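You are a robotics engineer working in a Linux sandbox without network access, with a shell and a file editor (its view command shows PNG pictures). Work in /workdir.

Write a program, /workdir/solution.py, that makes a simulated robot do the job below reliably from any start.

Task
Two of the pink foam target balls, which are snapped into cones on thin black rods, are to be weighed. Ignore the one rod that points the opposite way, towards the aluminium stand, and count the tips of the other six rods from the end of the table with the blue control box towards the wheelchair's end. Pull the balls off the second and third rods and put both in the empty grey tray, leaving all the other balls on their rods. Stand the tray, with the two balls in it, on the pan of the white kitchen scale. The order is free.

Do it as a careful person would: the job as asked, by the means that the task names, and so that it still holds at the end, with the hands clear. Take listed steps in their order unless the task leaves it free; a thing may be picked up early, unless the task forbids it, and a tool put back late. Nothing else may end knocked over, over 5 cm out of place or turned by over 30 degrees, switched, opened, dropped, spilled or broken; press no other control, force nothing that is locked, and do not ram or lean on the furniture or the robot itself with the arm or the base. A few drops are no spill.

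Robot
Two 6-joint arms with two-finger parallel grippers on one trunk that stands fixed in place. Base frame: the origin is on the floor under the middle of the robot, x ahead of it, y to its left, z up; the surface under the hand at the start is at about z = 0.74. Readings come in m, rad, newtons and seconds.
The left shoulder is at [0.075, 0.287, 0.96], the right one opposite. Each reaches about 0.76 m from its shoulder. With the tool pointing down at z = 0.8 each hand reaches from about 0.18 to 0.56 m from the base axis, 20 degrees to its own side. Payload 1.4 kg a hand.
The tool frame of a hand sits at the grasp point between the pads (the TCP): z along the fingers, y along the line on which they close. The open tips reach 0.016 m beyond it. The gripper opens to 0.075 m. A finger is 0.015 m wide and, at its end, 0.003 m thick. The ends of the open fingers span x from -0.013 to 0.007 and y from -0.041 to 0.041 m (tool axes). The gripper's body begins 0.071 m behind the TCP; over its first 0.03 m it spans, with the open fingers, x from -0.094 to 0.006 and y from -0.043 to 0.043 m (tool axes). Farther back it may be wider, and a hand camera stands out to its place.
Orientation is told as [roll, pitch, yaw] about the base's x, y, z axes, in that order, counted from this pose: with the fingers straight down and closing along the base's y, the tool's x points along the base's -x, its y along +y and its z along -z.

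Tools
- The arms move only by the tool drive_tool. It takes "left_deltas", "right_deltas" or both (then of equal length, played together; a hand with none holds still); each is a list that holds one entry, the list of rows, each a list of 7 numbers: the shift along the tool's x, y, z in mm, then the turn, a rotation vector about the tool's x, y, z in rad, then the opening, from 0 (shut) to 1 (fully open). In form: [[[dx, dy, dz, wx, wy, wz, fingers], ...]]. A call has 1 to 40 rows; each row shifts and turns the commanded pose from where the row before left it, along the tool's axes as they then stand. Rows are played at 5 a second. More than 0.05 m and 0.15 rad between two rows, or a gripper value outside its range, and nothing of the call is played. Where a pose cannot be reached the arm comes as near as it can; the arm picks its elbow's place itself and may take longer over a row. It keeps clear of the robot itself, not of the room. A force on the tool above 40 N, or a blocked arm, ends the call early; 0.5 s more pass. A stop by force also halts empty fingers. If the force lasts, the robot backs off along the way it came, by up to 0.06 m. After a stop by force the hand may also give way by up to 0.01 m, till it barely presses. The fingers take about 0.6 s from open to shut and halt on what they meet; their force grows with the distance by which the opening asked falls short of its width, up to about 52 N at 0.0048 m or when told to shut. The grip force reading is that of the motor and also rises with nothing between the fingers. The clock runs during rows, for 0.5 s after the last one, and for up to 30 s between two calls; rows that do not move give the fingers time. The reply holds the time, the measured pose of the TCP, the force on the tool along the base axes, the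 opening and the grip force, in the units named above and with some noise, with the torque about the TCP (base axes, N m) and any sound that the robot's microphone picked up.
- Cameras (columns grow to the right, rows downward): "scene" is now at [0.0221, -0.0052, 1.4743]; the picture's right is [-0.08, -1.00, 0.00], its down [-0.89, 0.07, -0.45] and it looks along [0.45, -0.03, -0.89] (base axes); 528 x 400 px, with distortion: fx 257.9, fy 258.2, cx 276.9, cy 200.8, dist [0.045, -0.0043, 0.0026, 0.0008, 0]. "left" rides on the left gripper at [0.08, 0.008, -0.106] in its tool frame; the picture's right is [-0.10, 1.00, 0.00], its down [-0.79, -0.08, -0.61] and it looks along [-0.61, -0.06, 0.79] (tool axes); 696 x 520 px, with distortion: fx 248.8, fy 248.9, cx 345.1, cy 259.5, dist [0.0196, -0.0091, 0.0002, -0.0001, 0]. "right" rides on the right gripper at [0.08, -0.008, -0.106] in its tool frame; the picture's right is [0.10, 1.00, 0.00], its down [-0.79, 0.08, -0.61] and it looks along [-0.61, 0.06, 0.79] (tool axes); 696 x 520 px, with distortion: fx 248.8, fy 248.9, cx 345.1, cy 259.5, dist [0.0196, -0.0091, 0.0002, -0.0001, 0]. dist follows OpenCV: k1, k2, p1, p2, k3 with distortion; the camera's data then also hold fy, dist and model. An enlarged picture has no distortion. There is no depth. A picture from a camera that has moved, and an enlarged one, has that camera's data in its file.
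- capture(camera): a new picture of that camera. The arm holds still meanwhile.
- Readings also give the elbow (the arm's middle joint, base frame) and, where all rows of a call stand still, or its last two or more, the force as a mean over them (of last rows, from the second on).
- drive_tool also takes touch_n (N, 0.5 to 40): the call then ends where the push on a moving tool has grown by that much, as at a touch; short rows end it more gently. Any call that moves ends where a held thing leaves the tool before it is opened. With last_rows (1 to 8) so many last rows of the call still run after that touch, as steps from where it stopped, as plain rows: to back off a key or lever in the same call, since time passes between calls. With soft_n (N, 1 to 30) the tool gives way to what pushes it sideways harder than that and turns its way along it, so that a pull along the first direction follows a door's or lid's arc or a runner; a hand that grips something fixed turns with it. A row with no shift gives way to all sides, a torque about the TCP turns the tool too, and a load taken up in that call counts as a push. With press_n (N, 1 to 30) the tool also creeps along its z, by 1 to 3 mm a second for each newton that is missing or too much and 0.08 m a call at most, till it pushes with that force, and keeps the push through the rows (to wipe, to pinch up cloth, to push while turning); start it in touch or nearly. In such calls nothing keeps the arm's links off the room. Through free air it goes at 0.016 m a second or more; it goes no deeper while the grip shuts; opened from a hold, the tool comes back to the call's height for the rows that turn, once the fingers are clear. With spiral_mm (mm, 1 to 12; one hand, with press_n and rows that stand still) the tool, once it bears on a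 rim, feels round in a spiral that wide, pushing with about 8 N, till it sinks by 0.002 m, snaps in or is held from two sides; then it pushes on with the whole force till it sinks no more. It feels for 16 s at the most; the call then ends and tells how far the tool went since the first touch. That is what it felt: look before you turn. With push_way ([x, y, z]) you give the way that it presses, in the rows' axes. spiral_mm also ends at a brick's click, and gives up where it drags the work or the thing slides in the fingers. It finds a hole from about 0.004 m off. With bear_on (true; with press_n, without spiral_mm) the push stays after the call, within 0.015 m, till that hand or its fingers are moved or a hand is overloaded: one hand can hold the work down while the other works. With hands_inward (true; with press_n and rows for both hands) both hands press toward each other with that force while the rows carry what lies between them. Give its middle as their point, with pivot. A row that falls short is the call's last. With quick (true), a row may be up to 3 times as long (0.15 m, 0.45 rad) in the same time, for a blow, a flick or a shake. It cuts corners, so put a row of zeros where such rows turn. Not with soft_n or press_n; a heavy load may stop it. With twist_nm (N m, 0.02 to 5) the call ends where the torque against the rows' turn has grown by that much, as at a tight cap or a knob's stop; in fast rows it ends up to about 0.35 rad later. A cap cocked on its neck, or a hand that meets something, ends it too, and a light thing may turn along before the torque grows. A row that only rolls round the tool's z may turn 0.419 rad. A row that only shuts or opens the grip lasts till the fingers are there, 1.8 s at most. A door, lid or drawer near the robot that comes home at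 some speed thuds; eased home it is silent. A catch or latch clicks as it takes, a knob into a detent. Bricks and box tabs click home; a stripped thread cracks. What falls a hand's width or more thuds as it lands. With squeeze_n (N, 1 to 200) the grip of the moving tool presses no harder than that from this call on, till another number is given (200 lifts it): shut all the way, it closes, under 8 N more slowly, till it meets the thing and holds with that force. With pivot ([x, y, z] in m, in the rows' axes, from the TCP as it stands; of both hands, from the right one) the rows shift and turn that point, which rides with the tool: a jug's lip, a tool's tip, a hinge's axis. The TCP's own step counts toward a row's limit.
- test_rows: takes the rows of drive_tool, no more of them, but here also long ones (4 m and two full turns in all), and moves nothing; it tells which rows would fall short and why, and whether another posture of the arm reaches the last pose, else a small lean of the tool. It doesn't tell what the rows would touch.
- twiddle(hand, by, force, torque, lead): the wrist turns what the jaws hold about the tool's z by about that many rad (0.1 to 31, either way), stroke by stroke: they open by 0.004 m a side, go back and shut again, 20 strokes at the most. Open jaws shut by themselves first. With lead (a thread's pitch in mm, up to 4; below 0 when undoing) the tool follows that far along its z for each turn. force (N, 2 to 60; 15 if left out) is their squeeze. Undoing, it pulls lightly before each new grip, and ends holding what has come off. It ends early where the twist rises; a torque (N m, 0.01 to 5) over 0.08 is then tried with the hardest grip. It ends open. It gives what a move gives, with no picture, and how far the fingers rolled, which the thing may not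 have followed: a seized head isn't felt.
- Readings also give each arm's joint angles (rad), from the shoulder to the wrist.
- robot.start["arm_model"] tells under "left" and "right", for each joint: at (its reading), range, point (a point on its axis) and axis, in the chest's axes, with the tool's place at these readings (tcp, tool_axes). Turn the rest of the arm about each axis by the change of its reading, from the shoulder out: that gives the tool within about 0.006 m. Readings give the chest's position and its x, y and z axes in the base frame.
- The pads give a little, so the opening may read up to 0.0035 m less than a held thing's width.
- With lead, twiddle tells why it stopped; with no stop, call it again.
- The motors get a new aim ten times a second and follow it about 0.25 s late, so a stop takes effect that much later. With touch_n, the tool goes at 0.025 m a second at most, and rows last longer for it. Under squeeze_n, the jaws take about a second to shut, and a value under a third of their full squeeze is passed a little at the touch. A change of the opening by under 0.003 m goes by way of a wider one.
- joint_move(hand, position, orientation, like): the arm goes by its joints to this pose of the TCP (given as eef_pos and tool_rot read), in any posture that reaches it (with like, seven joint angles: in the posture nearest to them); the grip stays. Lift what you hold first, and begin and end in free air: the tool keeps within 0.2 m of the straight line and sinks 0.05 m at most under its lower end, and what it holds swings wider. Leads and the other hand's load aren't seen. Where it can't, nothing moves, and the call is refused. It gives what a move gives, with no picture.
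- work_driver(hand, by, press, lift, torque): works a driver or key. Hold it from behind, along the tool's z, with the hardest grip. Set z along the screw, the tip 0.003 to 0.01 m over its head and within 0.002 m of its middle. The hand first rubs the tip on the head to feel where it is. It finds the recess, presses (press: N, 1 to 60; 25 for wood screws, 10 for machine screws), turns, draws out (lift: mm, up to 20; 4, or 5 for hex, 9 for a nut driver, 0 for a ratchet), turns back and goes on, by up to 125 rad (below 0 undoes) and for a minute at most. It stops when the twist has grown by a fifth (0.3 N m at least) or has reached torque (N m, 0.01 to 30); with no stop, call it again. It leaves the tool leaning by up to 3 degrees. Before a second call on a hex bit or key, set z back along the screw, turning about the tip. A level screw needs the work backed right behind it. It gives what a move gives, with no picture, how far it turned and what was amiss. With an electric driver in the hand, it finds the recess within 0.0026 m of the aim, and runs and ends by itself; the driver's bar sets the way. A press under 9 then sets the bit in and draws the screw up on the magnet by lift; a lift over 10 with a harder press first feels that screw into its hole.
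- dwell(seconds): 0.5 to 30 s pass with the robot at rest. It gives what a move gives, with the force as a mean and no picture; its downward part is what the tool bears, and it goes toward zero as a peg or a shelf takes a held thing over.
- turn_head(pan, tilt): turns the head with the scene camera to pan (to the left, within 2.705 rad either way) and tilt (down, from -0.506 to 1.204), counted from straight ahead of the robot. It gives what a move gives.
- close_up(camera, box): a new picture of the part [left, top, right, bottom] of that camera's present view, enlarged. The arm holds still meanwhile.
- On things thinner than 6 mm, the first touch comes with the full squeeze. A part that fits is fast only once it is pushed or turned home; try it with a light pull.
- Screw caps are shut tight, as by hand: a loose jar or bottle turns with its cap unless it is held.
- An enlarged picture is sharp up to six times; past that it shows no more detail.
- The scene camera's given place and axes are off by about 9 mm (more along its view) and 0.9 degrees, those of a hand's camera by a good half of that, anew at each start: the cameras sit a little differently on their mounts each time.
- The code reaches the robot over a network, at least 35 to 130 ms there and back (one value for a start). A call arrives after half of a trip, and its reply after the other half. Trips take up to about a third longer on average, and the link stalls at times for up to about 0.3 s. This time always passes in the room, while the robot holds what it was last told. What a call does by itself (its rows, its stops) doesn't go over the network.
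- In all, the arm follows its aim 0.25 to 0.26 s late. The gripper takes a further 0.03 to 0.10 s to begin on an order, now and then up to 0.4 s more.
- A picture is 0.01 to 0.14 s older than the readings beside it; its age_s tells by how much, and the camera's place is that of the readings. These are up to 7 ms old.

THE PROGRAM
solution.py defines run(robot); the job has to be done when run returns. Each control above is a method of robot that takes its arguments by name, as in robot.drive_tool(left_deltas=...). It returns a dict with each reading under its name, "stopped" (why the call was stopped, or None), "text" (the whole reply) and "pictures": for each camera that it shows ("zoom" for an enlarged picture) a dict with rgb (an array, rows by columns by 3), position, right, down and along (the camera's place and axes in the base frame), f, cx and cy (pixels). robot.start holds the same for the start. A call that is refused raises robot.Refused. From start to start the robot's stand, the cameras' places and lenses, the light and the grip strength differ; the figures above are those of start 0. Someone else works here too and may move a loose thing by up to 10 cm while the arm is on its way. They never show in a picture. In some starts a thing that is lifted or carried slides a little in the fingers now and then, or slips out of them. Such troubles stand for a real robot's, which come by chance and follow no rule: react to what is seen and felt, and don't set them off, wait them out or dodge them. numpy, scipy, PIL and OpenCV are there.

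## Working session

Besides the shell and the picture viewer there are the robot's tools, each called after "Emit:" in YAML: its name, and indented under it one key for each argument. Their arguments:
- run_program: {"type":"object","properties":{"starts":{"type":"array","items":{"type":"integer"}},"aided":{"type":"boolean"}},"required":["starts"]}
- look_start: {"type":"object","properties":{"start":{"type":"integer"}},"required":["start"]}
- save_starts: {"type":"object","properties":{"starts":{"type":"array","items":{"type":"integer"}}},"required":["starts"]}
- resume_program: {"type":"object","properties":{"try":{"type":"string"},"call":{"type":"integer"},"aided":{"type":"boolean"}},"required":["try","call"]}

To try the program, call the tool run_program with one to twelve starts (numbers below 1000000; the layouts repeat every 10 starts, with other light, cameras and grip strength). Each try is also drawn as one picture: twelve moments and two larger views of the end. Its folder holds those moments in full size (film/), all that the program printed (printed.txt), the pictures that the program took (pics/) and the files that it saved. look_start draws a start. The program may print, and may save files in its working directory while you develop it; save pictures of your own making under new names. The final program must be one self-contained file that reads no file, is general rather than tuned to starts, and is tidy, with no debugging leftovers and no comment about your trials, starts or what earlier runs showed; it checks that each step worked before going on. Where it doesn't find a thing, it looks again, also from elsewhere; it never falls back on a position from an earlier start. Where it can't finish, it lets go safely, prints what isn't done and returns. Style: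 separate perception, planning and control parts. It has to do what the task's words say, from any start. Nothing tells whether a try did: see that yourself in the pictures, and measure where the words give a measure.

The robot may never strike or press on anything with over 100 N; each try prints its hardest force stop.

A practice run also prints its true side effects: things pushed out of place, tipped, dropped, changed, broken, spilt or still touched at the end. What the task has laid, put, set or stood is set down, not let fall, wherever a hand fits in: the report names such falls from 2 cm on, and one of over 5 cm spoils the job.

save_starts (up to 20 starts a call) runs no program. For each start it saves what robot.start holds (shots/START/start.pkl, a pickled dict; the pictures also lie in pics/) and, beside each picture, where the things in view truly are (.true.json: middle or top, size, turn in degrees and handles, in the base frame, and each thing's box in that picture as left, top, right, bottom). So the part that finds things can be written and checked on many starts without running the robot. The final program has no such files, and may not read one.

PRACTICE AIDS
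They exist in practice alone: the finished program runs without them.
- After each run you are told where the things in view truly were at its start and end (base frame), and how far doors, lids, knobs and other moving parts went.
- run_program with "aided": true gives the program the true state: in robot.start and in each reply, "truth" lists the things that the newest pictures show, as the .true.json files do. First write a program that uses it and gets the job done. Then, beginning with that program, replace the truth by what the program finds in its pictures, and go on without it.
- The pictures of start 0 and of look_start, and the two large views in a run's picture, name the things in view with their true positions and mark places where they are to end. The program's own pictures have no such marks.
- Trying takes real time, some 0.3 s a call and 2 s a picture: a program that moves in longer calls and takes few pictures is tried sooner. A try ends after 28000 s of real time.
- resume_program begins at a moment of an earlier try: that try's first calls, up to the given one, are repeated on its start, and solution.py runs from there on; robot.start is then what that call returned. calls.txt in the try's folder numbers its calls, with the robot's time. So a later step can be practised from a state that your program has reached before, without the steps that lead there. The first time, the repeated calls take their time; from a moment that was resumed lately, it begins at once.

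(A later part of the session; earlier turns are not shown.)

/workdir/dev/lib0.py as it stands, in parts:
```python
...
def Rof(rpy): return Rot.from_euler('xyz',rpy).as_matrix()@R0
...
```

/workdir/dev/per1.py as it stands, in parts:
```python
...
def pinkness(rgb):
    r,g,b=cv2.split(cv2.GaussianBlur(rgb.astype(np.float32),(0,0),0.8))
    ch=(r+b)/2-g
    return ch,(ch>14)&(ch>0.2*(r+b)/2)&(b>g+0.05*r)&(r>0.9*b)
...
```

View /workdir/view/a.png

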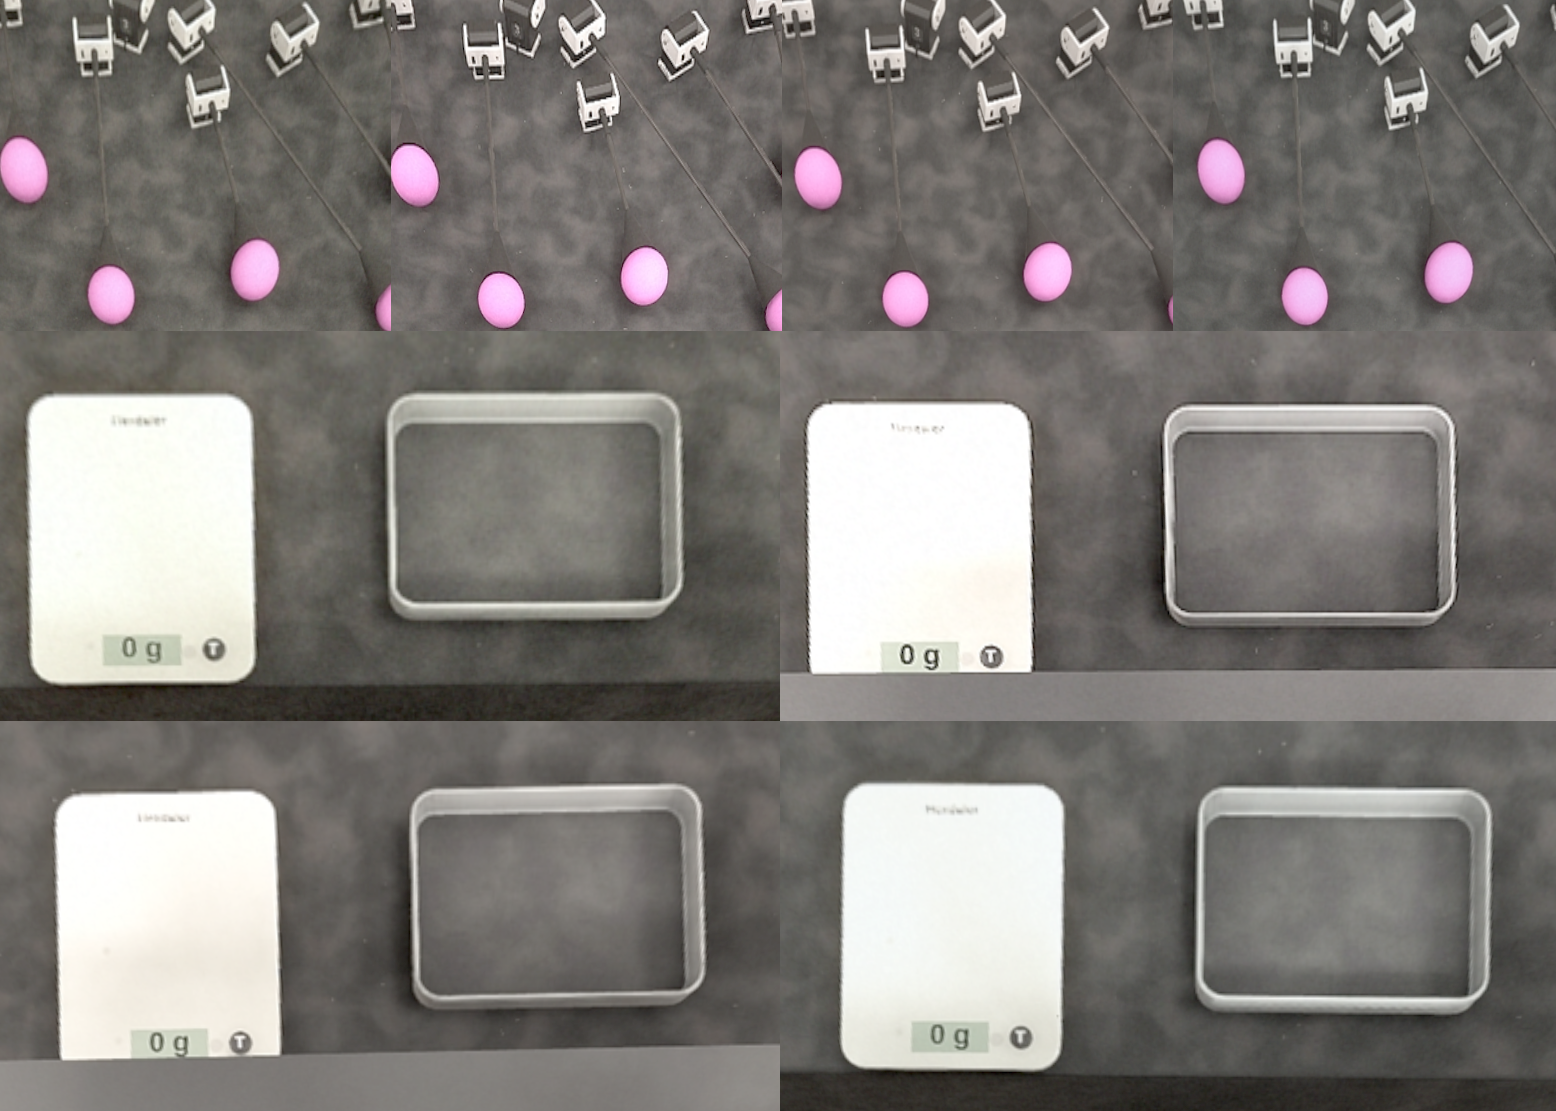

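```bash
cd /workdir && python3 - <<'EOF'
import pickle,sys,numpy as np
sys.path.insert(0,'dev')
from lib0 import *
for f in ['005_start1','004_start2']:
  log=pickle.load(open(f'runs/{f}/log.pkl','rb'))
  M={'left':[],'right':[]}
  seen=set()
  for n,k,o in log:
    if n not in seen and f[2]=='5': seen.add(n); print(n,[x for x in o if not x.startswith('right')])
    if 'left_eef_pos' in o: last=o
    if n=='capture' and k['camera']!='scene':
        h=k['camera'];p=o['pictures'][h];R=Rof(last[h+'_tool_rot'])
        M[h].append(np.r_[R.T@(p['position']-last[h+'_eef_pos'])*1000,R.T@p['along'],R.T@p['right']])
  for h in M: print(h,np.median(M[h],0),'\n',np.std(M[h],0))
EOF
```

```text
start ['stopped', 'text', 'time', 'left_eef_pos', 'left_tool_rot', 'left_ft_force', 'left_moment', 'left_width', 'left_grip_force', 'left_joint angles', 'left_elbow', 'chest position', 'chest axes', 'head pan, tilt', 'truth', 'pictures', 'arm_model']
drive_tool ['stopped', 'text', 'time', 'left_eef_pos', 'left_tool_rot', 'left_ft_force', 'left_moment', 'left_width', 'left_grip_force', 'left_joint angles', 'left_elbow', "left joints allow a turn about the tool's z of", 'chest position', 'chest axes', 'head pan, tilt', 'truth', 'pictures']
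turn_head ['stopped', 'text', 'time', 'left_eef_pos', 'left_tool_rot', 'left_ft_force', 'left_moment', 'left_width', 'left_grip_force', 'left_joint angles', 'left_elbow', 'chest position', 'chest axes', 'head pan, tilt', 'truth', 'pictures']
capture ['stopped', 'text', 'taken', 'truth', 'pictures']
close_up ['stopped', 'text', '3.99 times; it has an f, cx and cy of its own', 'truth', 'pictures']
left [  78.5191    8.1    -106.1288   -0.609    -0.0603    0.7909   -0.0985    0.9952   -0.0001] 
 [0.3452 0.3435 0.2994 0.0008 0.0008 0.0006 0.0008 0.0001 0.0008]
right [  79.875    -7.4654 -105.7499   -0.6093    0.0589    0.7908    0.0967    0.9953   -0.    ] 
 [0.1974 0.2164 0.1234 0.0005 0.0006 0.0004 0.0006 0.0001 0.0006]
left [  80.534     7.9404 -106.7719   -0.6088   -0.0584    0.7912   -0.0979    0.9952   -0.0018] 
 [0.354  0.2029 0.5645 0.0007 0.0007 0.0005 0.0004 0.0001 0.0008]
right [  79.8591   -8.0264 -105.7193   -0.6089    0.0601    0.791     0.0966    0.9953   -0.001 ] 
 [0.1098 0.2227 0.1391 0.0008 0.0009 0.0006 0.001  0.0001 0.0008]
```

```bash
mkdir -p /workdir/src && cd /workdir && cat > src/1_head.py <<'EOF'
"""Pull the balls off the second and third rods, put them in the tray, stand the tray on the scale.

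The job runs in rounds. Each round surveys the table with the head camera, picks the next open
step and carries it out under the guidance of a hand camera. A step that goes wrong is given up
safely, and the next survey shows what is left to do.

Parts: geometry, perception (pictures to poses), planning (poses to grips), control (the arms
and the head) and the job itself. Lengths are in m, angles in rad.
"""
from dataclasses import dataclass
from itertools import product

import cv2
import numpy as np
from scipy.ndimage import gaussian_filter1d, map_coordinates
from scipy.optimize import least_squares
from scipy.spatial.transform import Rotation

# The things. A tray's frame lies under its middle with y along its long side; the scale's
# frame lies in the middle of its top with x pointing away from the display.
TABLE_Z = 0.74
BALL_RADIUS = 0.0305
BALL_Z = TABLE_Z + 0.032
ROD_COUNT = 6
WANTED_RODS = (2, 3)
TRAY_HALF = np.array([0.080, 0.110])
TRAY_HEIGHT = 0.035
TRAY_FLOOR = 0.005
TRAY_WALL = 0.0025
TRAY_CORNER = 0.019
SCALE_HALF = np.array([0.110, 0.085])
SCALE_Z = TABLE_Z + 0.018
SCALE_CORNER = 0.018
SCALE_PAN = np.array([0.020, 0.0, 0.0])
SCALE_DISPLAY = (np.array([-0.086, 0.0]), np.array([0.012, 0.030]))
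SCALE_BUTTON = (np.array([-0.086, -0.055]), 0.009)

# The robot. Points on a hand are given in its tool frame.
FULL_OPENING = 0.075
PAD_MIDDLE = np.array([-0.003, 0.0, 0.0])
FINGERTIPS = np.array([[0.007, -0.039, 0.016], [0.007, 0.039, 0.016]])
WRIST = np.array([-0.044, 0.0, -0.166])
STAND_SHADOW_X = 0.195      # nearer than this, the robot's stand hides the table from the head
WORK_AREA = (np.array([0.38, 0.0]), np.array([0.26, 0.44]))     # middle and half size


class Setback(Exception):
    """A step went wrong; a fresh look may show how to go on."""


class Unfinished(Exception):
    """The job cannot be finished."""


# ======================================================================================
# Geometry
# ======================================================================================

UP = np.array([0.0, 0.0, 1.0])
FINGERS_DOWN = np.diag([-1.0, 1.0, -1.0])


def norm(v):
    return np.linalg.norm(v, axis=-1)


def unit(v):
    return np.asarray(v) / norm(v)[..., None]


def wrap(angle, period=2 * np.pi):
    return (angle + period / 2) % period - period / 2


def turn(rotation_vector):
    return Rotation.from_rotvec(rotation_vector).as_matrix()


def turn_between(axes, other):
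    """The rotation vector, in the base frame, that takes axes to other."""
    return Rotation.from_matrix(other @ axes.T).as_rotvec()


def level_direction(heading):
    return np.array([np.cos(heading), np.sin(heading), 0.0])


def tool_axes(heading=0.0, lean=0.0):
    """Fingers down, their tips leant by lean towards heading, closing across that heading."""
    return Rotation.from_euler("yz", [-lean, heading]).as_matrix() @ FINGERS_DOWN


@dataclass(frozen=True)
class Pose:
    position: np.ndarray
    axes: np.ndarray

    @staticmethod
    def level(x, y, z, yaw):
        return Pose(np.array([x, y, z]), turn(UP * yaw))

    def __matmul__(self, other):
        return Pose(self.to_base(other.position), self.axes @ other.axes)

    def inverse(self):
        return Pose(-self.position @ self.axes, self.axes.T)

    def to_base(self, points):
        return self.position + np.asarray(points) @ self.axes.T

    def to_local(self, points):
        return (np.asarray(points) - self.position) @ self.axes

    def shifted(self, shift):
        return Pose(self.position + shift, self.axes)

    def at_height(self, z):
        return Pose(np.append(self.position[:2], z), self.axes)

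    def is_near(self, other, distance, angle):
        return (norm(self.position - other.position) < distance
                and norm(turn_between(self.axes, other.axes)) < angle)

    @property
    def yaw(self):
        return np.arctan2(self.axes[1, 0], self.axes[0, 0])

    @property
    def tilt(self):
        return np.arccos(min(1.0, self.axes[2, 2]))


def box_distance(points, half, corner=0.0):
    """Signed distance of points from the outline of a rounded rectangle, below zero inside."""
    beyond = np.abs(points[..., :2]) - (half - corner)
    return norm(np.maximum(beyond, 0.0)) + np.minimum(beyond.max(axis=-1), 0.0) - corner


def box_outline(half, corner, spacing=0.005):
    """Points round a rounded rectangle in the plane z = 0, and their outward normals."""
    core = np.append(half - corner, 0.0)
    arc = np.linspace(0, np.pi / 2, int(corner * np.pi / 2 / spacing) + 2)[1:-1]
    corners = core * np.array([[1, -1, 0], [1, 1, 0], [-1, 1, 0], [-1, -1, 0]])
    points, normals = [], []
    for side in range(4):
        start, end = corners[side], corners[(side + 1) % 4]
        for share in np.linspace(0, 1, int(norm(end - start) / spacing) + 1):
            points.append(start + share * (end - start))
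            normals.append(level_direction(side * np.pi / 2))
        for angle in arc:
            points.append(end)
            normals.append(level_direction(side * np.pi / 2 + angle))
    return np.array(points) + corner * np.array(normals), np.array(normals)


TRAY_OUTLINE, TRAY_NORMALS = box_outline(TRAY_HALF - TRAY_WALL / 2, TRAY_CORNER)
SCALE_OUTLINE = box_outline(SCALE_HALF, SCALE_CORNER)[0]


EOF
cat > src/2_perception.py <<'EOF'
# ======================================================================================
# Perception
# ======================================================================================

class View:
    """A picture with its camera model and the pose of that camera."""

    def __init__(self, picture):
        self.rgb = np.asarray(picture["rgb"], np.float32)
        self.size = np.array(self.rgb.shape[1::-1])
        self.focal = float(picture["f"])
        self.matrix = np.array([[self.focal, 0, picture["cx"]],
                                [0, picture.get("fy", self.focal), picture["cy"]], [0, 0, 1]])
        self.distortion = np.array(picture.get("dist", np.zeros(5)), float)
        axes = np.column_stack([picture["right"], picture["down"], picture["along"]])
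        self.camera = Pose(np.array(picture["position"], float),
                           Rotation.from_matrix(axes).as_matrix())

        smooth = cv2.GaussianBlur(self.rgb, (0, 0), 0.8)
        red, green, blue = cv2.split(smooth)
        self.brightness = smooth.mean(axis=2)
        self.log_brightness = np.log(self.brightness + 10)
        self.pinkness = (red + blue) / 2 - green
        self.pink = ((self.pinkness > np.maximum(14, 0.1 * (red + blue)))
                     & (blue > green + 0.05 * red) & (red > 0.85 * blue))

    def rays(self, pixels):
        """Unit directions of pixels, in the camera's frame."""
        flat = cv2.undistortPoints(np.asarray(pixels, float).reshape(-1, 1, 2),
                                   self.matrix, self.distortion)[:, 0]
        return unit(np.column_stack([flat, np.ones(len(flat))]))

    def ray_pixels(self, rays):
        """Pixels of directions in the camera's frame; far outside the picture if behind it."""
        depth = np.maximum(rays[..., 2], 1e-6)
        x, y = np.clip(rays[..., 0] / depth, -9, 9), np.clip(rays[..., 1] / depth, -9, 9)
        k1, k2, p1, p2, k3 = self.distortion
        r2 = np.minimum(x * x + y * y, 4.0)
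        gain = 1 + r2 * (k1 + r2 * (k2 + r2 * k3))
        bent = np.stack([x * gain + 2 * p1 * x * y + p2 * (r2 + 2 * x * x),
                         y * gain + 2 * p2 * x * y + p1 * (r2 + 2 * y * y)], axis=-1)
        return bent * np.diag(self.matrix)[:2] + self.matrix[:2, 2]

    def pixels(self, points):
        return self.ray_pixels(self.camera.to_local(points))

    def covers(self, pixels, margin=0.0):
        return np.all((pixels >= margin) & (pixels <= self.size - 1 - margin), axis=-1)

    def on_plane(self, ray, z):
        """Where a direction in the camera's frame meets the level plane at height z."""
        way = self.camera.axes @ ray
        return self.camera.position + way * (z - self.camera.position[2]) / min(way[2], -1e-3)


def sample(image, pixels):
    return map_coordinates(np.asarray(image, np.float32), [pixels[..., 1], pixels[..., 0]],
                           order=1, mode="nearest")


def plane_grid(half, step):
    """A grid of points in the plane z = 0 about the origin: rows along x, columns along y."""
    xs, ys = (np.arange(-round(h / step), round(h / step) + 1) * step for h in half)
    return np.stack(np.meshgrid(xs, ys, [0.0], indexing="ij"), axis=-1)[:, :, 0]


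def turned_copies(images, frame, step, yaws):
    """For each yaw: that turned frame, and the top views images (on a grid in frame) in it."""
    rows, columns = images[0].shape
    side = int(np.hypot(rows, columns)) | 1
    for yaw in yaws:
        cos, sin = np.cos(yaw), np.sin(yaw)
        linear = np.array([[cos, sin], [-sin, cos]])
        shift = (np.array([columns, rows]) - 1) / 2 - linear @ np.full(2, side // 2)
        mapping = np.column_stack([linear, shift])
        turned = frame @ Pose.level(0, 0, 0, yaw)
        corner = Pose(turned.to_base([-(side // 2) * step] * 2 + [0.0]), turned.axes)
        yield corner, [cv2.warpAffine(image.astype(np.float32), mapping, (side, side),
                                      flags=cv2.INTER_LINEAR | cv2.WARP_INVERSE_MAP)
                       for image in images]


def best_place(score, corner, step):
    """The highest value of a score on the grid that starts at corner, and its pose."""
    row, column = np.unravel_index(np.argmax(score), score.shape)
    return score[row, column], corner @ Pose.level(row * step, column * step, 0, 0)


# ---- Balls

@dataclass(frozen=True)
class Disc:
    """A ball as a camera sees it: the direction of its centre and its angular radius."""
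    ray: np.ndarray
    radius: float

    @staticmethod
    def through(rays):
        middle = rays.mean(axis=0)
        axis = np.linalg.svd(rays - middle, full_matrices=False)[2][2]
        return Disc(axis * np.sign(axis @ middle), np.arccos(min(1.0, abs(axis @ middle))))

    def outside_by(self, rays):
        return np.arccos(np.clip(rays @ self.ray, -1, 1)) - self.radius

    def ring(self, offsets, count):
        """Directions all round the outline, for each angular offset from it."""
        first = unit(np.cross(self.ray, [0.0, 1.0, 0.0]))
        around = np.linspace(0, 2 * np.pi, count, endpoint=False)[:, None, None]
        outward = np.cos(around) * first + np.sin(around) * np.cross(self.ray, first)
        angles = (self.radius + offsets)[..., None]
        return np.cos(angles) * self.ray + np.sin(angles) * outward

    @property
    def centre(self):
        """The ball's centre in the camera's frame, by its apparent size."""
        return self.ray * BALL_RADIUS / np.sin(self.radius)


def rough_disc(view, rays, rng):
    """The pink disc whose outline passes through most of the directions rays, or None."""
    best, most = None, 7
    for _ in range(60):
        gap = rng.integers(max(2, len(rays) // 12), len(rays) // 3 + 1)
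        disc = Disc.through(rays[(rng.integers(len(rays)) + gap * np.arange(3)) % len(rays)])
        on_outline = np.abs(disc.outside_by(rays)) < max(0.8 / view.focal, 0.015 * disc.radius)
        if on_outline.sum() > most and 3 / view.focal < disc.radius < 0.5:
            inner = view.ray_pixels(disc.ring(-disc.radius * np.array([0.2, 0.5]), 16))
            if sample(view.pink, inner).mean() > 0.5:
                best, most = on_outline, on_outline.sum()
    return None if best is None else Disc.through(rays[best])


def sharpened_disc(view, disc):
    """The disc fitted to the pink edge within a fraction of a pixel, or None if it isn't round."""
    count = 120
    for _ in range(2):
        offsets = np.linspace(-1, 1, 33) * max(3 / view.focal, 0.08 * disc.radius)
        pixels = view.ray_pixels(disc.ring(offsets, count))
        profile = sample(view.pinkness, pixels)
        inside, outside = profile[:, :6].mean(axis=1), profile[:, -4:].mean(axis=1)
        clear = (inside - outside > 12) & (outside < 0.4 * inside) & view.covers(pixels).all(axis=1)
        if clear.sum() < 0.3 * count:
            return None
        excess = profile - (inside + outside)[:, None] / 2
        last = np.minimum(len(offsets) - 1 - np.argmax(excess[:, ::-1] > 0, axis=1), len(offsets) - 2)
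        before, after = excess[np.arange(count), last], excess[np.arange(count), last + 1]
        edge = offsets[last] + (offsets[1] - offsets[0]) * before / np.maximum(before - after, 1e-6)
        rays = disc.ring(np.where(clear, edge, 0.0)[:, None], count)[clear, 0]
        kept = np.ones(len(rays), bool)
        for _ in range(4):
            disc = Disc.through(rays[kept])
            miss = np.abs(disc.outside_by(rays))
            kept = miss < max(0.25 / view.focal, 3.5 * np.median(miss[kept]))
    on_outline = miss < max(0.6 / view.focal, 0.015 * disc.radius)
    return disc if on_outline.sum() >= 0.35 * count else None


def find_discs(view):
    """All balls in a picture, also those that touch or are partly hidden."""
    rng = np.random.default_rng(0)
    discs = []
    for contour in cv2.findContours(view.pink.astype(np.uint8), cv2.RETR_EXTERNAL,
                                    cv2.CHAIN_APPROX_NONE)[0]:
        if cv2.contourArea(contour) < 40:
            continue
        rays = view.rays(contour[:, 0])[view.covers(contour[:, 0], 2)]
        for _ in range(3):
            rough = rough_disc(view, rays, rng) if len(rays) >= 15 else None
            if rough is None:
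                break
            rays = rays[rough.outside_by(rays) > max(1.5 / view.focal, 0.08 * rough.radius)]
            disc = sharpened_disc(view, rough)
            if disc and all(seen.outside_by(disc.ray) > -0.6 * seen.radius for seen in discs):
                discs.append(disc)
    return discs


def discs_at_table(view):
    """The discs in a head picture whose size fits a ball at about the table's height."""
    return [disc for disc in find_discs(view)
            if 0.8 < norm(view.on_plane(disc.ray, BALL_Z) - view.camera.position)
            / norm(disc.centre) < 1.25]


def balls_near_hand(view):
    """Centres of the balls in a hand's picture."""
    return [view.camera.to_base(disc.centre) for disc in find_discs(view)]


def nearest(points, place, within):
    best = min(points, key=lambda point: norm(point - place), default=None)
    return best if best is not None and norm(best - place) < within else None


# ---- Rods and the control box

def find_rod_heading(view, ball):
    """The heading from a ball along its rod: a thin line that leads to a white servo bracket."""
    headings = np.radians(np.arange(-65, 65, 0.4))
    ways = np.stack([np.cos(headings), np.sin(headings), 0 * headings], axis=-1)[:, None, None]
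    sides = np.cross(UP, ways)

    def strips(along, across):
        pixels = view.pixels(ball + along[:, None, None] * ways + across[:, None] * sides)
        return sample(view.log_brightness, pixels)

    rod = strips(np.arange(0.085, 0.185, 0.001), np.linspace(-0.006, 0.006, 13))
    profile = rod.mean(axis=1)
    line = np.abs(profile - gaussian_filter1d(profile, 2.0, axis=1))[:, 4:9].mean(axis=1)
    beyond = strips(np.arange(0.15, 0.42, 0.003), np.array([-0.012, 0.012]))
    bracket = np.percentile(beyond, 97, axis=1).min(axis=1) > np.median(rod) + 0.5
    score = gaussian_filter1d(line, 1.5) * bracket
    best = np.argmax(score)
    return headings[best] if score[best] > 1.8 * np.median(line) else None


def find_control_box(view):
    """Where the largest blue thing on the table is, or None."""
    colours = cv2.GaussianBlur(view.rgb, (0, 0), 1.0)
    grey = np.median(colours.reshape(-1, 3), axis=0)
    red, green, blue = cv2.split(colours * (grey.mean() / grey).astype(np.float32))
    mask = (blue > 1.3 * red + 5) & (green > 1.1 * red)
    count, _, stats, middles = cv2.connectedComponentsWithStats(mask.astype(np.uint8))
    for label in sorted(range(1, count), key=lambda i: -stats[i, cv2.CC_STAT_AREA]):
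        place = view.on_plane(view.rays(middles[label])[0], TABLE_Z + 0.02)
        pixel_size = norm(place - view.camera.position) / view.focal
        if norm(place[:2]) < 1.6 and stats[label, cv2.CC_STAT_AREA] * pixel_size ** 2 > 0.0015:
            return place
    return None


# ---- Tray

def tray_guesses(view, area, rim_z, count=3):
    """Level poses at which straight edges, seen from above at the rim's height, box in a tray."""
    step = 0.003
    frame = Pose.level(*area[0], rim_z, 0)
    pixels = view.pixels(frame.to_base(plane_grid(area[1], step)))
    usable = view.covers(pixels) & (sample(view.pink, pixels) == 0)
    if not usable.any():
        return []
    top = sample(view.log_brightness, pixels)
    white = usable & (top > np.median(top[usable]) + 0.8)
    usable = cv2.erode(usable.astype(np.uint8), np.ones((5, 5), np.uint8))
    half_x, half_y = np.round(TRAY_HALF / step).astype(int)
    long_side, short_side = 2 * half_y - 11, 2 * half_x - 11

    guesses = []
    yaws = np.radians(np.arange(-90, 90, 4))
    for corner, (image, valid, filled) in turned_copies([top, usable, white], frame, step, yaws):
        score = -0.7 * cv2.blur(filled, (long_side, short_side))
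        for axis, half, window in ((0, half_x, (long_side, 3)), (1, half_y, (3, short_side))):
            edges = np.minimum(np.abs(np.gradient(image, axis=axis)) / 0.15, 1.0) * (valid > 0.99)
            wall = cv2.blur(edges, window)
            score += (np.roll(wall, half, axis) + np.roll(wall, -half, axis)) / 4
        guesses.append(best_place(score, corner, step))

    distinct = []
    for _, pose in sorted(guesses, key=lambda guess: -guess[0]):
        if not any(pose.is_near(other, 0.015, 0.15) for other in distinct):
            distinct.append(pose)
    return [pose.shifted(-UP * TRAY_HEIGHT) for pose in distinct[:count]]


def tray_edges(view, tray):
    """Points on the top and foot edges of the light walls, and the way to their dark sides."""
    facing = np.sum((tray.to_local(view.camera.position) - TRAY_OUTLINE) * TRAY_NORMALS, axis=1)
    to_camera = TRAY_NORMALS * np.sign(facing)[:, None]
    top = TRAY_OUTLINE - to_camera * TRAY_WALL / 2 + UP * TRAY_HEIGHT
    foot = TRAY_OUTLINE + to_camera * TRAY_WALL / 2 + np.outer(facing < 0, UP * TRAY_FLOOR)
    return np.vstack([top, foot]), np.vstack([-to_camera, to_camera])


def match_tray_edges(view, tray, reach):
    """Pair model edge points with light-to-dark steps within reach (m) of them in the picture."""
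    points, dark_ways = tray_edges(view, tray)
    pixels = view.pixels(tray.to_base(points))
    along, dark = (view.pixels(tray.to_base(points + 0.001 * way)) - pixels
                   for way in (np.cross(UP, dark_ways), dark_ways))
    normals = along[:, ::-1] * [1, -1] / np.maximum(norm(along), 1e-9)[:, None]
    normals *= np.sign(np.sum(normals * dark, axis=1))[:, None]
    metres_per_pixel = norm(tray.to_base(points) - view.camera.position) / view.focal

    offsets = np.linspace(-1, 1, 41) * np.maximum(reach / metres_per_pixel, 2.5)[:, None]
    light_side, dark_side = (pixels[:, None] + (offsets + gap)[..., None] * normals[:, None]
                             for gap in (-1.5, 1.5))
    fall = sample(view.log_brightness, light_side) - sample(view.log_brightness, dark_side)
    fall *= view.covers(light_side) & view.covers(dark_side)
    fall *= sample(cv2.dilate(view.pink.astype(np.uint8), np.ones((5, 5))), light_side) == 0
    rows = np.arange(len(points))
    best = np.argmax(fall * np.linspace(-1, 1, 41).__pow__(2).__mul__(-0.3).__add__(1), axis=1)
    found = (fall[rows, best] > 0.12) & (best > 0) & (best < 40)
    steps = pixels + offsets[rows, best][:, None] * normals
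    return points[found], steps[found], (normals * metres_per_pixel[:, None])[found]


def fit_tray(view, guess, height_doubt, tilt_doubt):
    """Fit the tray's edges from a guess. Gives the pose and the share of edges that agree."""
    def moved(change):
        return Pose(guess.position + change[:3], turn(change[3:]) @ guess.axes)

    doubt = np.array([0.05, 0.05, height_doubt, tilt_doubt, tilt_doubt, 0.5])
    change = np.zeros(6)
    for reach in (0.012, 0.008, 0.005, 0.003, 0.003):
        points, steps, normals = match_tray_edges(view, moved(change), reach)
        if len(points) < 25:
            return guess, 0.0

        def misses(change):
            return np.sum((view.pixels(moved(change).to_base(points)) - steps) * normals, axis=1)

        change = least_squares(lambda x: np.append(misses(x) / (0.25 * reach), x / doubt), change,
                               loss="cauchy", x_scale=[1, 1, 1, 10, 10, 10], max_nfev=15).x
    return moved(change), np.sum(np.abs(misses(change)) < 0.0012) / (2 * len(TRAY_OUTLINE))


def find_tray(view, expected=None, from_hand=False):
    """The tray's pose, near the expected one or anywhere in the work area; None if not seen."""
    if expected is None:
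        guesses = tray_guesses(view, WORK_AREA, TABLE_Z + TRAY_HEIGHT)
    else:
        area = (expected.position[:2], (0.24, 0.24))
        guesses = [expected] + tray_guesses(view, area, expected.position[2] + TRAY_HEIGHT)
    height_doubt, tilt_doubt = (0.01, 0.03) if from_hand else (0.003, 0.01)
    fits = [fit_tray(view, guess, height_doubt, tilt_doubt) for guess in guesses]
    tray, agreement = max(fits, key=lambda fit: fit[1], default=(None, 0.0))
    if agreement < 0.3 or tray.tilt > 0.5:
        return None
    if np.cos(tray.yaw - (expected.yaw if expected else 0.0)) < 0:
        tray = tray @ Pose.level(0, 0, 0, np.pi)
    return tray


# ---- Scale

def scale_pattern(points):
    """How white the scale is at points in its frame: 1 on its top, 0 beside it."""
    def inside(distance):
        return np.clip(0.5 - distance / 0.004, 0.0, 1.0)

    flat = points[..., :2]
    return (inside(box_distance(flat, SCALE_HALF, SCALE_CORNER))
            - 0.3 * inside(box_distance(flat - SCALE_DISPLAY[0], SCALE_DISPLAY[1]))
            - 0.7 * inside(norm(flat - SCALE_BUTTON[0]) - SCALE_BUTTON[1]))


def hidden_by(view, shapes):
    """A mask of the pixels covered by shapes, each a set of points that spans a convex body."""
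    mask = cv2.dilate(view.pink.astype(np.uint8), np.ones((5, 5)))
    for points in shapes:
        hull = cv2.convexHull(np.round(view.pixels(points)).astype(np.int32))
        cv2.fillConvexPoly(mask, hull, 1)
    return mask


def find_scale(view, in_front, expected=None):
    """The scale's pose, or None. in_front are the shapes that may hide a part of it."""
    step = 0.003
    frame = Pose.level(*WORK_AREA[0], SCALE_Z, 0)
    grid = frame.to_base(plane_grid(WORK_AREA[1], step))
    pixels = view.pixels(grid)
    seen = (view.covers(pixels) & (sample(hidden_by(view, in_front), pixels) == 0)
            & (grid[..., 0] > STAND_SHADOW_X))
    top = sample(view.brightness, pixels) * seen
    table = np.median(top[seen]) if seen.any() else 255.0
    white = cv2.erode(top, np.ones((3, 3))).max()
    if white < 2 * table:
        return None
    whiteness = np.clip(((top - table) / (white - table) - 0.15) / 0.7, 0.0, 1.0) * seen

    pattern = scale_pattern(plane_grid(SCALE_HALF + step, step)).astype(np.float32)
    guesses = []
    yaws = np.radians(np.arange(-180, 180, 4))
    for corner, (image, valid) in turned_copies([whiteness, seen], frame, step, yaws):
        score = 2 * cv2.filter2D(image, -1, pattern) - cv2.filter2D(valid, -1, pattern ** 2)
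        guesses.append(best_place(score, corner, step))
    guesses = [pose for _, pose in sorted(guesses, key=lambda guess: -guess[0])[:3]]

    def fit(guess):
        near = seen & (box_distance(guess.to_local(grid), SCALE_HALF) < 0.03)
        points, values = guess.to_local(grid[near]), whiteness[near]

        def misses(change):
            shape = scale_pattern(Pose.level(*change[:2], 0, change[2]).to_local(points))
            return np.append(shape - values, change / [0.01, 0.01, 0.1])

        change = least_squares(misses, np.zeros(3), x_scale=[1, 1, 10], max_nfev=15).x
        pose = guess @ Pose.level(*change[:2], 0, change[2])
        shape = scale_pattern(pose.to_local(grid[near]))
        return pose, np.sum(2 * shape * values - shape ** 2), np.sum(shape ** 2)

    scale, score, possible = max(map(fit, guesses), key=lambda result: result[1])
    if expected is not None:
        kept = fit(expected)
        if kept[1] > 0.9 * score:
            scale, score, possible = kept
    return scale if possible * step ** 2 > 0.001 and score > 0.6 * possible else None


# ---- Calibration of a hand's camera

def find_fingertip(view, disc):
    """The direction of the fingertip that shows dark in front of a ball, or None."""
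    pixels = np.stack(np.meshgrid(*map(np.arange, view.size)), axis=-1)
    depth_in_disc = -disc.outside_by(view.rays(pixels)).reshape(view.pink.shape) / disc.radius
    inside = depth_in_disc > 0.07
    dark = inside & (view.pinkness < 0.45 * np.median(view.pinkness[inside & view.pink]))
    count, labels, stats, _ = cv2.connectedComponentsWithStats(dark.astype(np.uint8))
    if count < 2:
        return None
    finger = pixels[labels == 1 + np.argmax(stats[1:, cv2.CC_STAT_AREA])]
    top = finger[:, 1].min()
    column = finger[finger[:, 1] <= top + 0.007 * view.focal, 0].mean()
    if len(finger) < 0.02 * inside.sum() or top < 3 or depth_in_disc[top, int(column)] < 0.15:
        return None
    return view.rays([column, top - 0.5])[0]


def crossing_point(points, directions):
    """The point nearest to the lines through points, and by how much it misses them."""
    across = np.eye(3) - directions[:, :, None] * directions[:, None, :]
    crossing = np.linalg.solve(across.sum(axis=0), np.einsum("nij,nj->i", across, points))
    return crossing, norm(np.einsum("nij,nj->ni", across, points - crossing)).max()


def fit_tool_error(sightings, landmarks):
    """The shift (base axes) and twist (tool axes) that take a read tool pose to the true one.

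    sightings hold, for each ball seen, the read tool pose and the camera's and the ball's
    places in the tool frame; landmarks are the places of the balls as the head saw them.
    """
    def misses(error, tool, eye, ball, landmark):
        true = Pose(tool.position + error[:3], tool.axes @ turn(error[3:]))
        miss, sight = true.to_local(landmark) - ball, ball - eye
        along = unit(sight) * (miss @ unit(sight))
        return (miss - 0.8 * along) / (0.001 + 0.008 * norm(sight))

    error = np.zeros(6)
    for gate in (30.0, 10.0, 5.0):
        pairs = []
        for sighting in sightings:
            landmark = min(landmarks, key=lambda mark: norm(misses(error, *sighting, mark)))
            if norm(misses(error, *sighting, landmark)) < gate:
                pairs.append((*sighting, landmark))
        if len({tuple(pair[3]) for pair in pairs}) < 2:
            return None
        error = least_squares(
            lambda x: np.concatenate([misses(x, *pair) for pair in pairs]
                                     + [x[:3] / 0.015, x[3:] / 0.06]),
            error, loss="soft_l1", x_scale=[1, 1, 1, 5, 5, 5]).x
    return error[:3], turn(error[3:])


EOF
python3 - <<'EOF'
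import re
s=open('/workdir/src/2_perception.py').read()
s=s.replace("""    offsets = np.linspace(-1, 1, 41) * np.maximum(reach / metres_per_pixel, 2.5)[:, None]""","""    spread = np.linspace(-1, 1, 41)
    offsets = spread * np.maximum(reach / metres_per_pixel, 2.5)[:, None]""")
s=s.replace("""np.argmax(fall * np.linspace(-1, 1, 41).__pow__(2).__mul__(-0.3).__add__(1), axis=1)""","""np.argmax(fall * (1 - 0.3 * spread ** 2), axis=1)""")
s=s.replace("(best > 0) & (best < 40)","(np.abs(spread[best]) < 1)")
open('/workdir/src/2_perception.py','w').write(s)
EOF
cat > dev/t1.py <<'EOF'
import sys,pickle,time,glob
exec(open('src/1_head.py').read()+open('src/2_perception.py').read())
np.set_printoptions(precision=1,suppress=True,linewidth=170)
OFF={0:[0,0,0],1:[.05,0,0],2:[0,.05,0],3:[0,0,0]}
def ps(p,ref): return None if p is None else f"{(p.position-ref)*1000} yaw {np.degrees(p.yaw):.1f} tilt {np.degrees(p.tilt):.1f}"
for f,s in [('004',1),('004',2),('004',3),('004',11),('003',0)]:
    log=pickle.load(open(f'runs/{f}_start{s}/log.pkl','rb')); o=np.array(OFF[s%10])
    base=[View(o_['pictures']['scene']) for n,k,o_ in log if n=='capture' and k['camera']=='scene'][0]
    z=[View(o_['pictures']['zoom']) for n,k,o_ in log if n=='close_up' and k['camera']=='scene']
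    t=time.time(); ds=discs_at_table(base); t1=time.time()-t
    print(s,len(ds),'t %.2f'%t1,'box',find_control_box(base))
    balls=sorted([z[0].on_plane(d.ray,BALL_Z) for d in discs_at_table(z[0])],key=lambda b:-b[1])
    t=time.time()
    print('  ',[((b-o)[:2]*1000,round(float(np.degrees(find_rod_heading(z[0],b) or 9)),1)) for b in balls if b[0]<0.65 and b[1]>-0.2],'%.2f'%(time.time()-t))
    for v in (base,z[1]):
        t=time.time(); tr=find_tray(v); t1=time.time()-t; t=time.time(); sc=find_scale(v,[]); t2=time.time()-t
        print('   tray',ps(tr,o+[.3,-.13,.74]),'%.2f'%fit_tray(v,tr,.003,.01)[1],'| scale',ps(sc,o+[.28,.17,.758]),'t %.2f %.2f'%(t1,t2))
EOF
python3 dev/t1.py
```

```text
1 7 t 0.03 box [0.9 0.6 0.8]
   [(array([528.2,  72.6]), 3.8), (array([ 561.3, -118.7]), 14.6)] 0.13
   tray [ 3.6 20.7  2.8] yaw 1.9 tilt 4.4 0.52 | scale [ 2.  22.2  0. ] yaw 0.7 tilt 0.0 t 0.25 1.12
   tray [ 2.6 21.5  0. ] yaw 1.8 tilt 4.4 0.64 | scale [ 0.6 21.4  0. ] yaw 0.6 tilt 0.0 t 0.22 1.05
2 7 t 0.03 box [0.9 0.7 0.8]
   [(array([520.9,  73.9]), 3.4), (array([ 553. , -116.9]), 14.6)] 0.12
   tray [ 1.  20.6 -9.4] yaw 0.1 tilt 1.8 0.49 | scale [-4.7 23.8  0. ] yaw 0.5 tilt 0.0 t 0.26 1.04
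   tray [-0.8 22.3 -7.9] yaw -0.4 tilt 1.3 0.64 | scale [-5.6 22.8  0. ] yaw 0.3 tilt 0.0 t 0.22 1.06
3 7 t 0.03 box [0.8 0.6 0.8]
   [(array([522.4,  56.3]), 4.2), (array([ 558.7, -132.9]), 15.4)] 0.12
   tray [  9.    1.6 -13.6] yaw 1.5 tilt 4.3 0.50 | scale [-4.   1.9  0. ] yaw 1.1 tilt 0.0 t 0.24 1.10
   tray [ 4.3  3.3 -5.1] yaw 1.9 tilt 3.8 0.61 | scale [-5.  1.  0.] yaw 1.1 tilt 0.0 t 0.24 1.07
11 7 t 0.03 box [0.9 0.6 0.8]
   [(array([526.4,  45.2]), 2.2), (array([ 557.9, -146.3]), 13.4)] 0.12
   tray [-1.8  0.8  5.7] yaw 0.9 tilt 4.9 0.47 | scale [ 3.4 -1.9  0. ] yaw -0.5 tilt 0.0 t 0.24 1.14
   tray [ 3.2 -1.2 -7. ] yaw 0.0 tilt 2.5 0.69 | scale [ 2.4 -2.3  0. ] yaw -0.6 tilt 0.0 t 0.23 1.11
0 7 t 0.03 box [0.8 0.6 0.8]
   [(array([516.4,  51.4]), 3.4), (array([ 551.8, -136.9]), 15.0)] 0.09
   tray [-2.2  1.5 -2.1] yaw 1.9 tilt 6.0 0.43 | scale [-8.6 -1.9  0. ] yaw 0.3 tilt 0.0 t 0.27 1.06
   tray [  2.2   0.2 -12.8] yaw 1.1 tilt 2.0 0.73 | scale [-9.5 -3.1  0. ] yaw 0.7 tilt 0.0 t 0.21 1.05
```

```bash
cd /workdir && cat > dev/t2.py <<'EOF'
import sys,pickle,time,glob
exec(open('src/1_head.py').read()+open('src/2_perception.py').read())
np.set_printoptions(precision=1,suppress=True,linewidth=170)
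def overlay(v,tr,sc=1.0,crop=None):
    im=(255*(v.rgb/255)**0.6).astype(np.uint8)[...,::-1]
    im=cv2.resize(im,None,fx=sc,fy=sc,interpolation=cv2.INTER_CUBIC)
    if tr is not None:
        pts,_=tray_edges(v,tr); P=(v.pixels(tr.to_base(pts))+.5)*sc-.5
        for i,p in enumerate(P): cv2.circle(im,tuple(np.round(p*16).astype(int)),16,(0,0,255) if i<len(P)//2 else (0,255,0),-1,cv2.LINE_AA,4)
        if crop:
            c=np.clip(P.mean(0)-np.array(crop)/2,0,np.array(im.shape[1::-1])-crop).astype(int); im=im[c[1]:c[1]+crop[1],c[0]:c[0]+crop[0]]
    return im
if __name__=='__main__':
    OFF={0:[0,0,0],1:[.05,0,0],2:[0,.05,0],3:[0,0,0]}
    ims=[]
    for s in (1,3):
        log=pickle.load(open(f'runs/004_start{s}/log.pkl','rb')); o=np.array(OFF[s%10])
        z=[View(o_['pictures']['zoom']) for n,k,o_ in log if n=='close_up' and k['camera']=='scene'][1]
        tr=find_tray(z); tr=fit_tray(z,Pose.level(*tr.position[:2],.74,tr.yaw),1e-4,1e-4)[0]
        ims.append(overlay(z,tr,4,(780,560)))
        v=[View(o_['pictures']['right']) for n,k,o_ in log if n=='capture' and k['camera']=='right'][-1]
        tr=find_tray(v,Pose.level(*(o+[.3,-.13,.74]),0),True); print(tr and (tr.position*1000,np.degrees(tr.tilt),fit_tray(v,tr,.01,.03)[1]))
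        ims.append(overlay(v,tr,2,(780,560)))
    cv2.imwrite('view/a.png',np.vstack([np.hstack(ims[:2]),np.hstack(ims[2:])]))
EOF
python3 dev/t2.py
```

```text
(array([ 344.4, -123.4,  741.8]), np.float64(4.137643558242501), np.float64(0.6428571428571429))
(array([ 295.7, -141.3,  734.7]), np.float64(1.9273568086601025), np.float64(0.6642857142857143))
```

View /workdir/view/a.png

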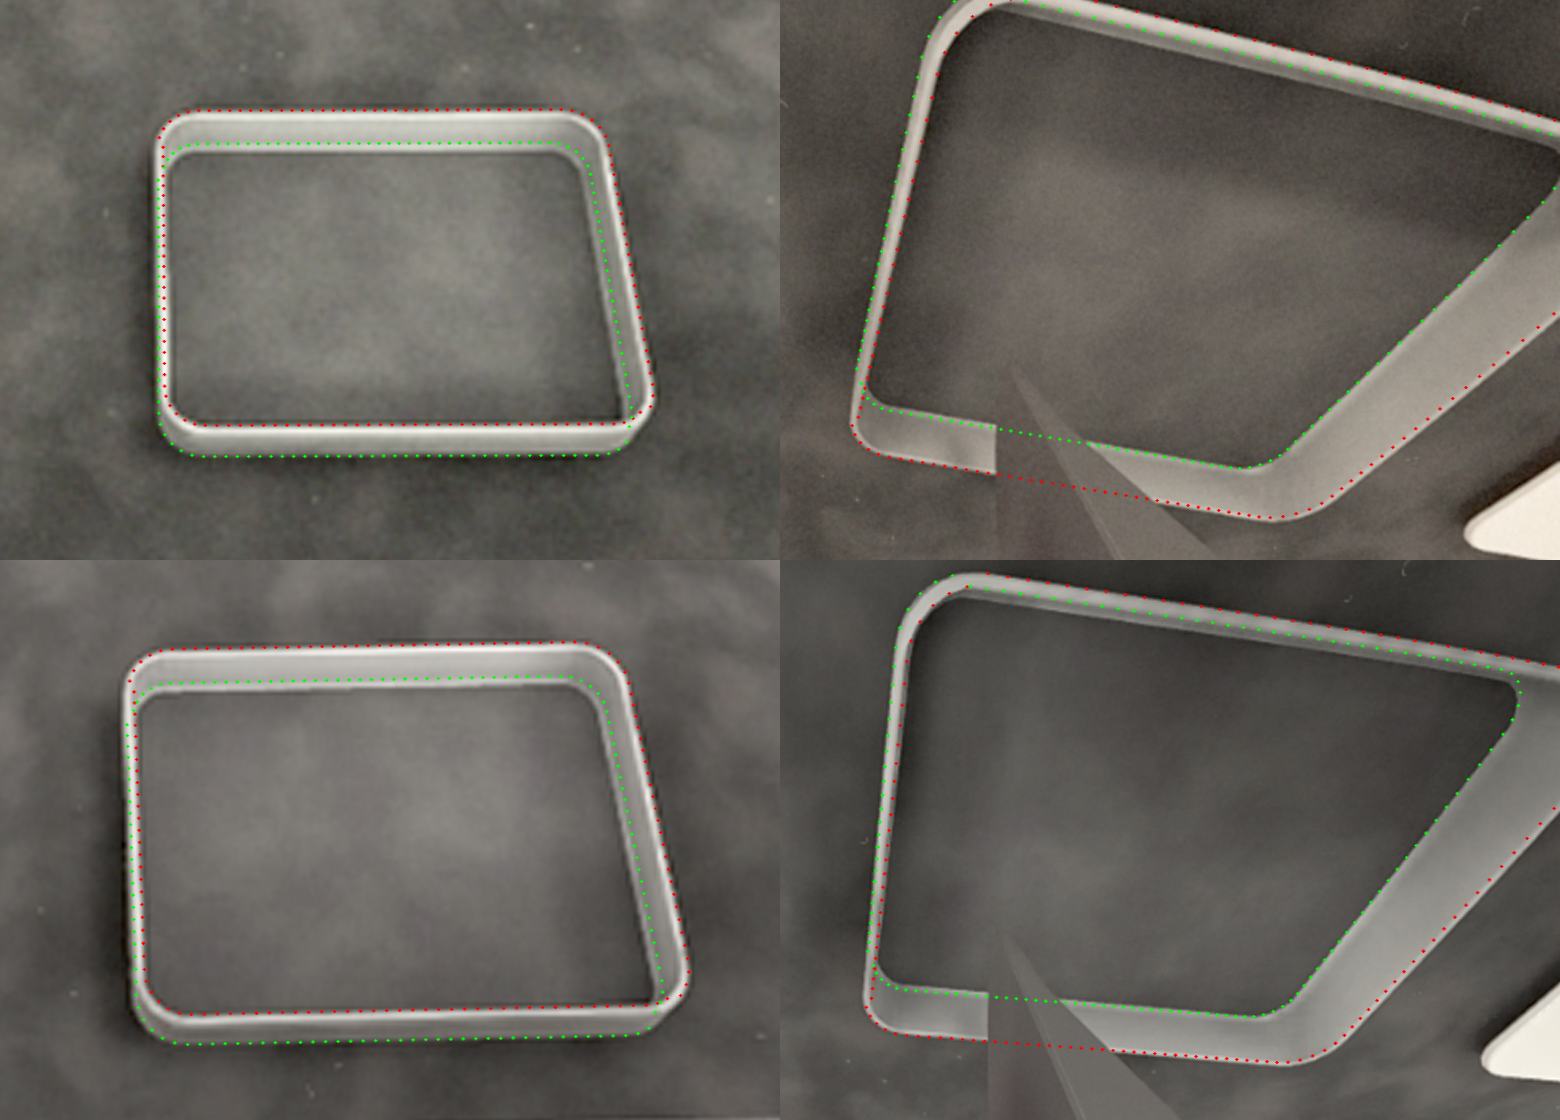

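```bash
cd /workdir && python3 - <<'EOF'
s=open('src/2_perception.py').read()
a=s.index('def tray_edges('); b=s.index('def match_tray_edges')
s=s[:a]+'''def tray_edges(view, tray):
    """Points where the light walls end in the picture, and the way to their dark sides."""
    to_camera = tray.to_local(view.camera.position) - TRAY_OUTLINE
    points, dark_ways = [], []
    for side, (rim, foot) in ((1, TRAY_OUTER_FACE), (-1, TRAY_INNER_FACE)):
        rim, foot = (TRAY_OUTLINE - inset * TRAY_NORMALS + z * UP for inset, z in (rim, foot))
        face_normals = side * np.cross(np.cross(UP, TRAY_NORMALS), rim - foot)
        face_seen = np.sum(face_normals * (to_camera + TRAY_OUTLINE - rim), axis=1) > 0
        points.append(np.where(face_seen[:, None], foot, rim))
        dark_ways.append(side * TRAY_NORMALS)
    return np.vstack(points), np.vstack(dark_ways)


'''+s[b:]
s=s.replace("to_camera = tray.to_local(view.camera.position) - TRAY_OUTLINE\n    points,","camera = tray.to_local(view.camera.position)\n    points,").replace("(to_camera + TRAY_OUTLINE - rim)","(camera - rim)")
open('src/2_perception.py','w').write(s)
s=open('src/1_head.py').read()
s=s.replace("TRAY_WALL = 0.0025\n","""TRAY_OUTER_FACE = ((0.0, TRAY_HEIGHT), (0.003, 0.0))        # (inset, height) of rim and foot
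TRAY_INNER_FACE = ((0.0035, TRAY_HEIGHT), (0.006, TRAY_FLOOR))
""").replace("box_outline(TRAY_HALF - TRAY_WALL / 2, TRAY_CORNER)","box_outline(TRAY_HALF, TRAY_CORNER)")
open('src/1_head.py','w').write(s)
EOF
cat > dev/t3.py <<'EOF'
exec(open('dev/t2.py').read().split("if __name__")[0])
OFF={0:[0,0,0],1:[.05,0,0],2:[0,.05,0],3:[0,0,0]}
items=[]
for s in (1,2,3,11):
    log=pickle.load(open(f'runs/004_start{s}/log.pkl','rb')); o=np.array(OFF[s%10])
    for h,idx in(('right',[-1,-2]),('left',[-3,-4])):
        vs=[o_['pictures'][h] for n,k,o_ in log if n=='capture' and k['camera']==h]
        for i in idx:
            v=View(vs[i]); tr=find_tray(v,Pose.level(*(o+[.3,-.13,.74]),0),True)
            if tr: items.append([v,tr])
print(len(items))
from scipy.optimize import minimize
def setp(p):
    global TRAY_OUTER_FACE,TRAY_INNER_FACE,TRAY_OUTLINE,TRAY_NORMALS
    TRAY_OUTER_FACE=((0,.035),(p[0],0)); TRAY_INNER_FACE=((p[1],.035),(p[2],p[3]))
    O,N=box_outline(TRAY_HALF,0.02); TRAY_OUTLINE=O-(p[4]-0.02)*(np.sign(O)*[1,1,0]-N)*(np.abs(N[:,:2]).min(1)>1e-6)[:,None]; TRAY_NORMALS=N
p=np.array([.003,.0035,.006,.005,.019]); setp(p)
for it in range(5):
    data=[]
    for item in items:
        item[1],ag=fit_tray(item[0],item[1],.02,.1)
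        v,tr=item; pts,st,nm=match_tray_edges(v,tr,0.003); allp,_=tray_edges(v,tr)
        idx=np.array([np.argmin(norm(allp-q)) for q in pts]); data.append((v,tr,idx,st,nm,ag))
    def res(x):
        setp(x[:5]); r=[]
        for k,(v,tr,idx,st,nm,ag) in enumerate(data):
            c=x[5+6*k:11+6*k]; t=Pose(tr.position+c[:3],turn(c[3:])@tr.axes)
            r.append(np.sum((v.pixels(t.to_base(tray_edges(v,t)[0][idx]))-st)*nm,1)/0.0004)
        return np.concatenate(r)
    q=least_squares(res,np.r_[p,np.zeros(6*len(data))],loss='cauchy',max_nfev=8,x_scale=np.r_[np.ones(5),np.tile([1,1,1,10,10,10],len(data))]); p=q.x[:5]; setp(p)
    for k,item in enumerate(items):
        c=q.x[5+6*k:11+6*k]; item[1]=Pose(item[1].position+c[:3],turn(c[3:])@item[1].axes)
    print((p*1e4).round()/10,np.median(abs(q.fun))*0.4,np.mean([d[5] for d in data]))
EOF
python3 dev/t3.py
```

```text
16
[ 2.4  4.3  5.7  4.8 20.8] 0.26908326886469414 0.7922297297297297
[ 1.2  3.7  5.6  4.7 20.8] 0.2605545755517763 0.8262246621621621
[ 0.8  3.4  5.6  4.6 20.7] 0.2522290240441398 0.8445945945945946
[ 0.7  3.3  5.6  4.6 20.6] 0.26688969245884114 0.8433277027027026
[ 0.7  3.2  5.6  4.6 20.6] 0.27077280313937957 0.8422719594594594
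```

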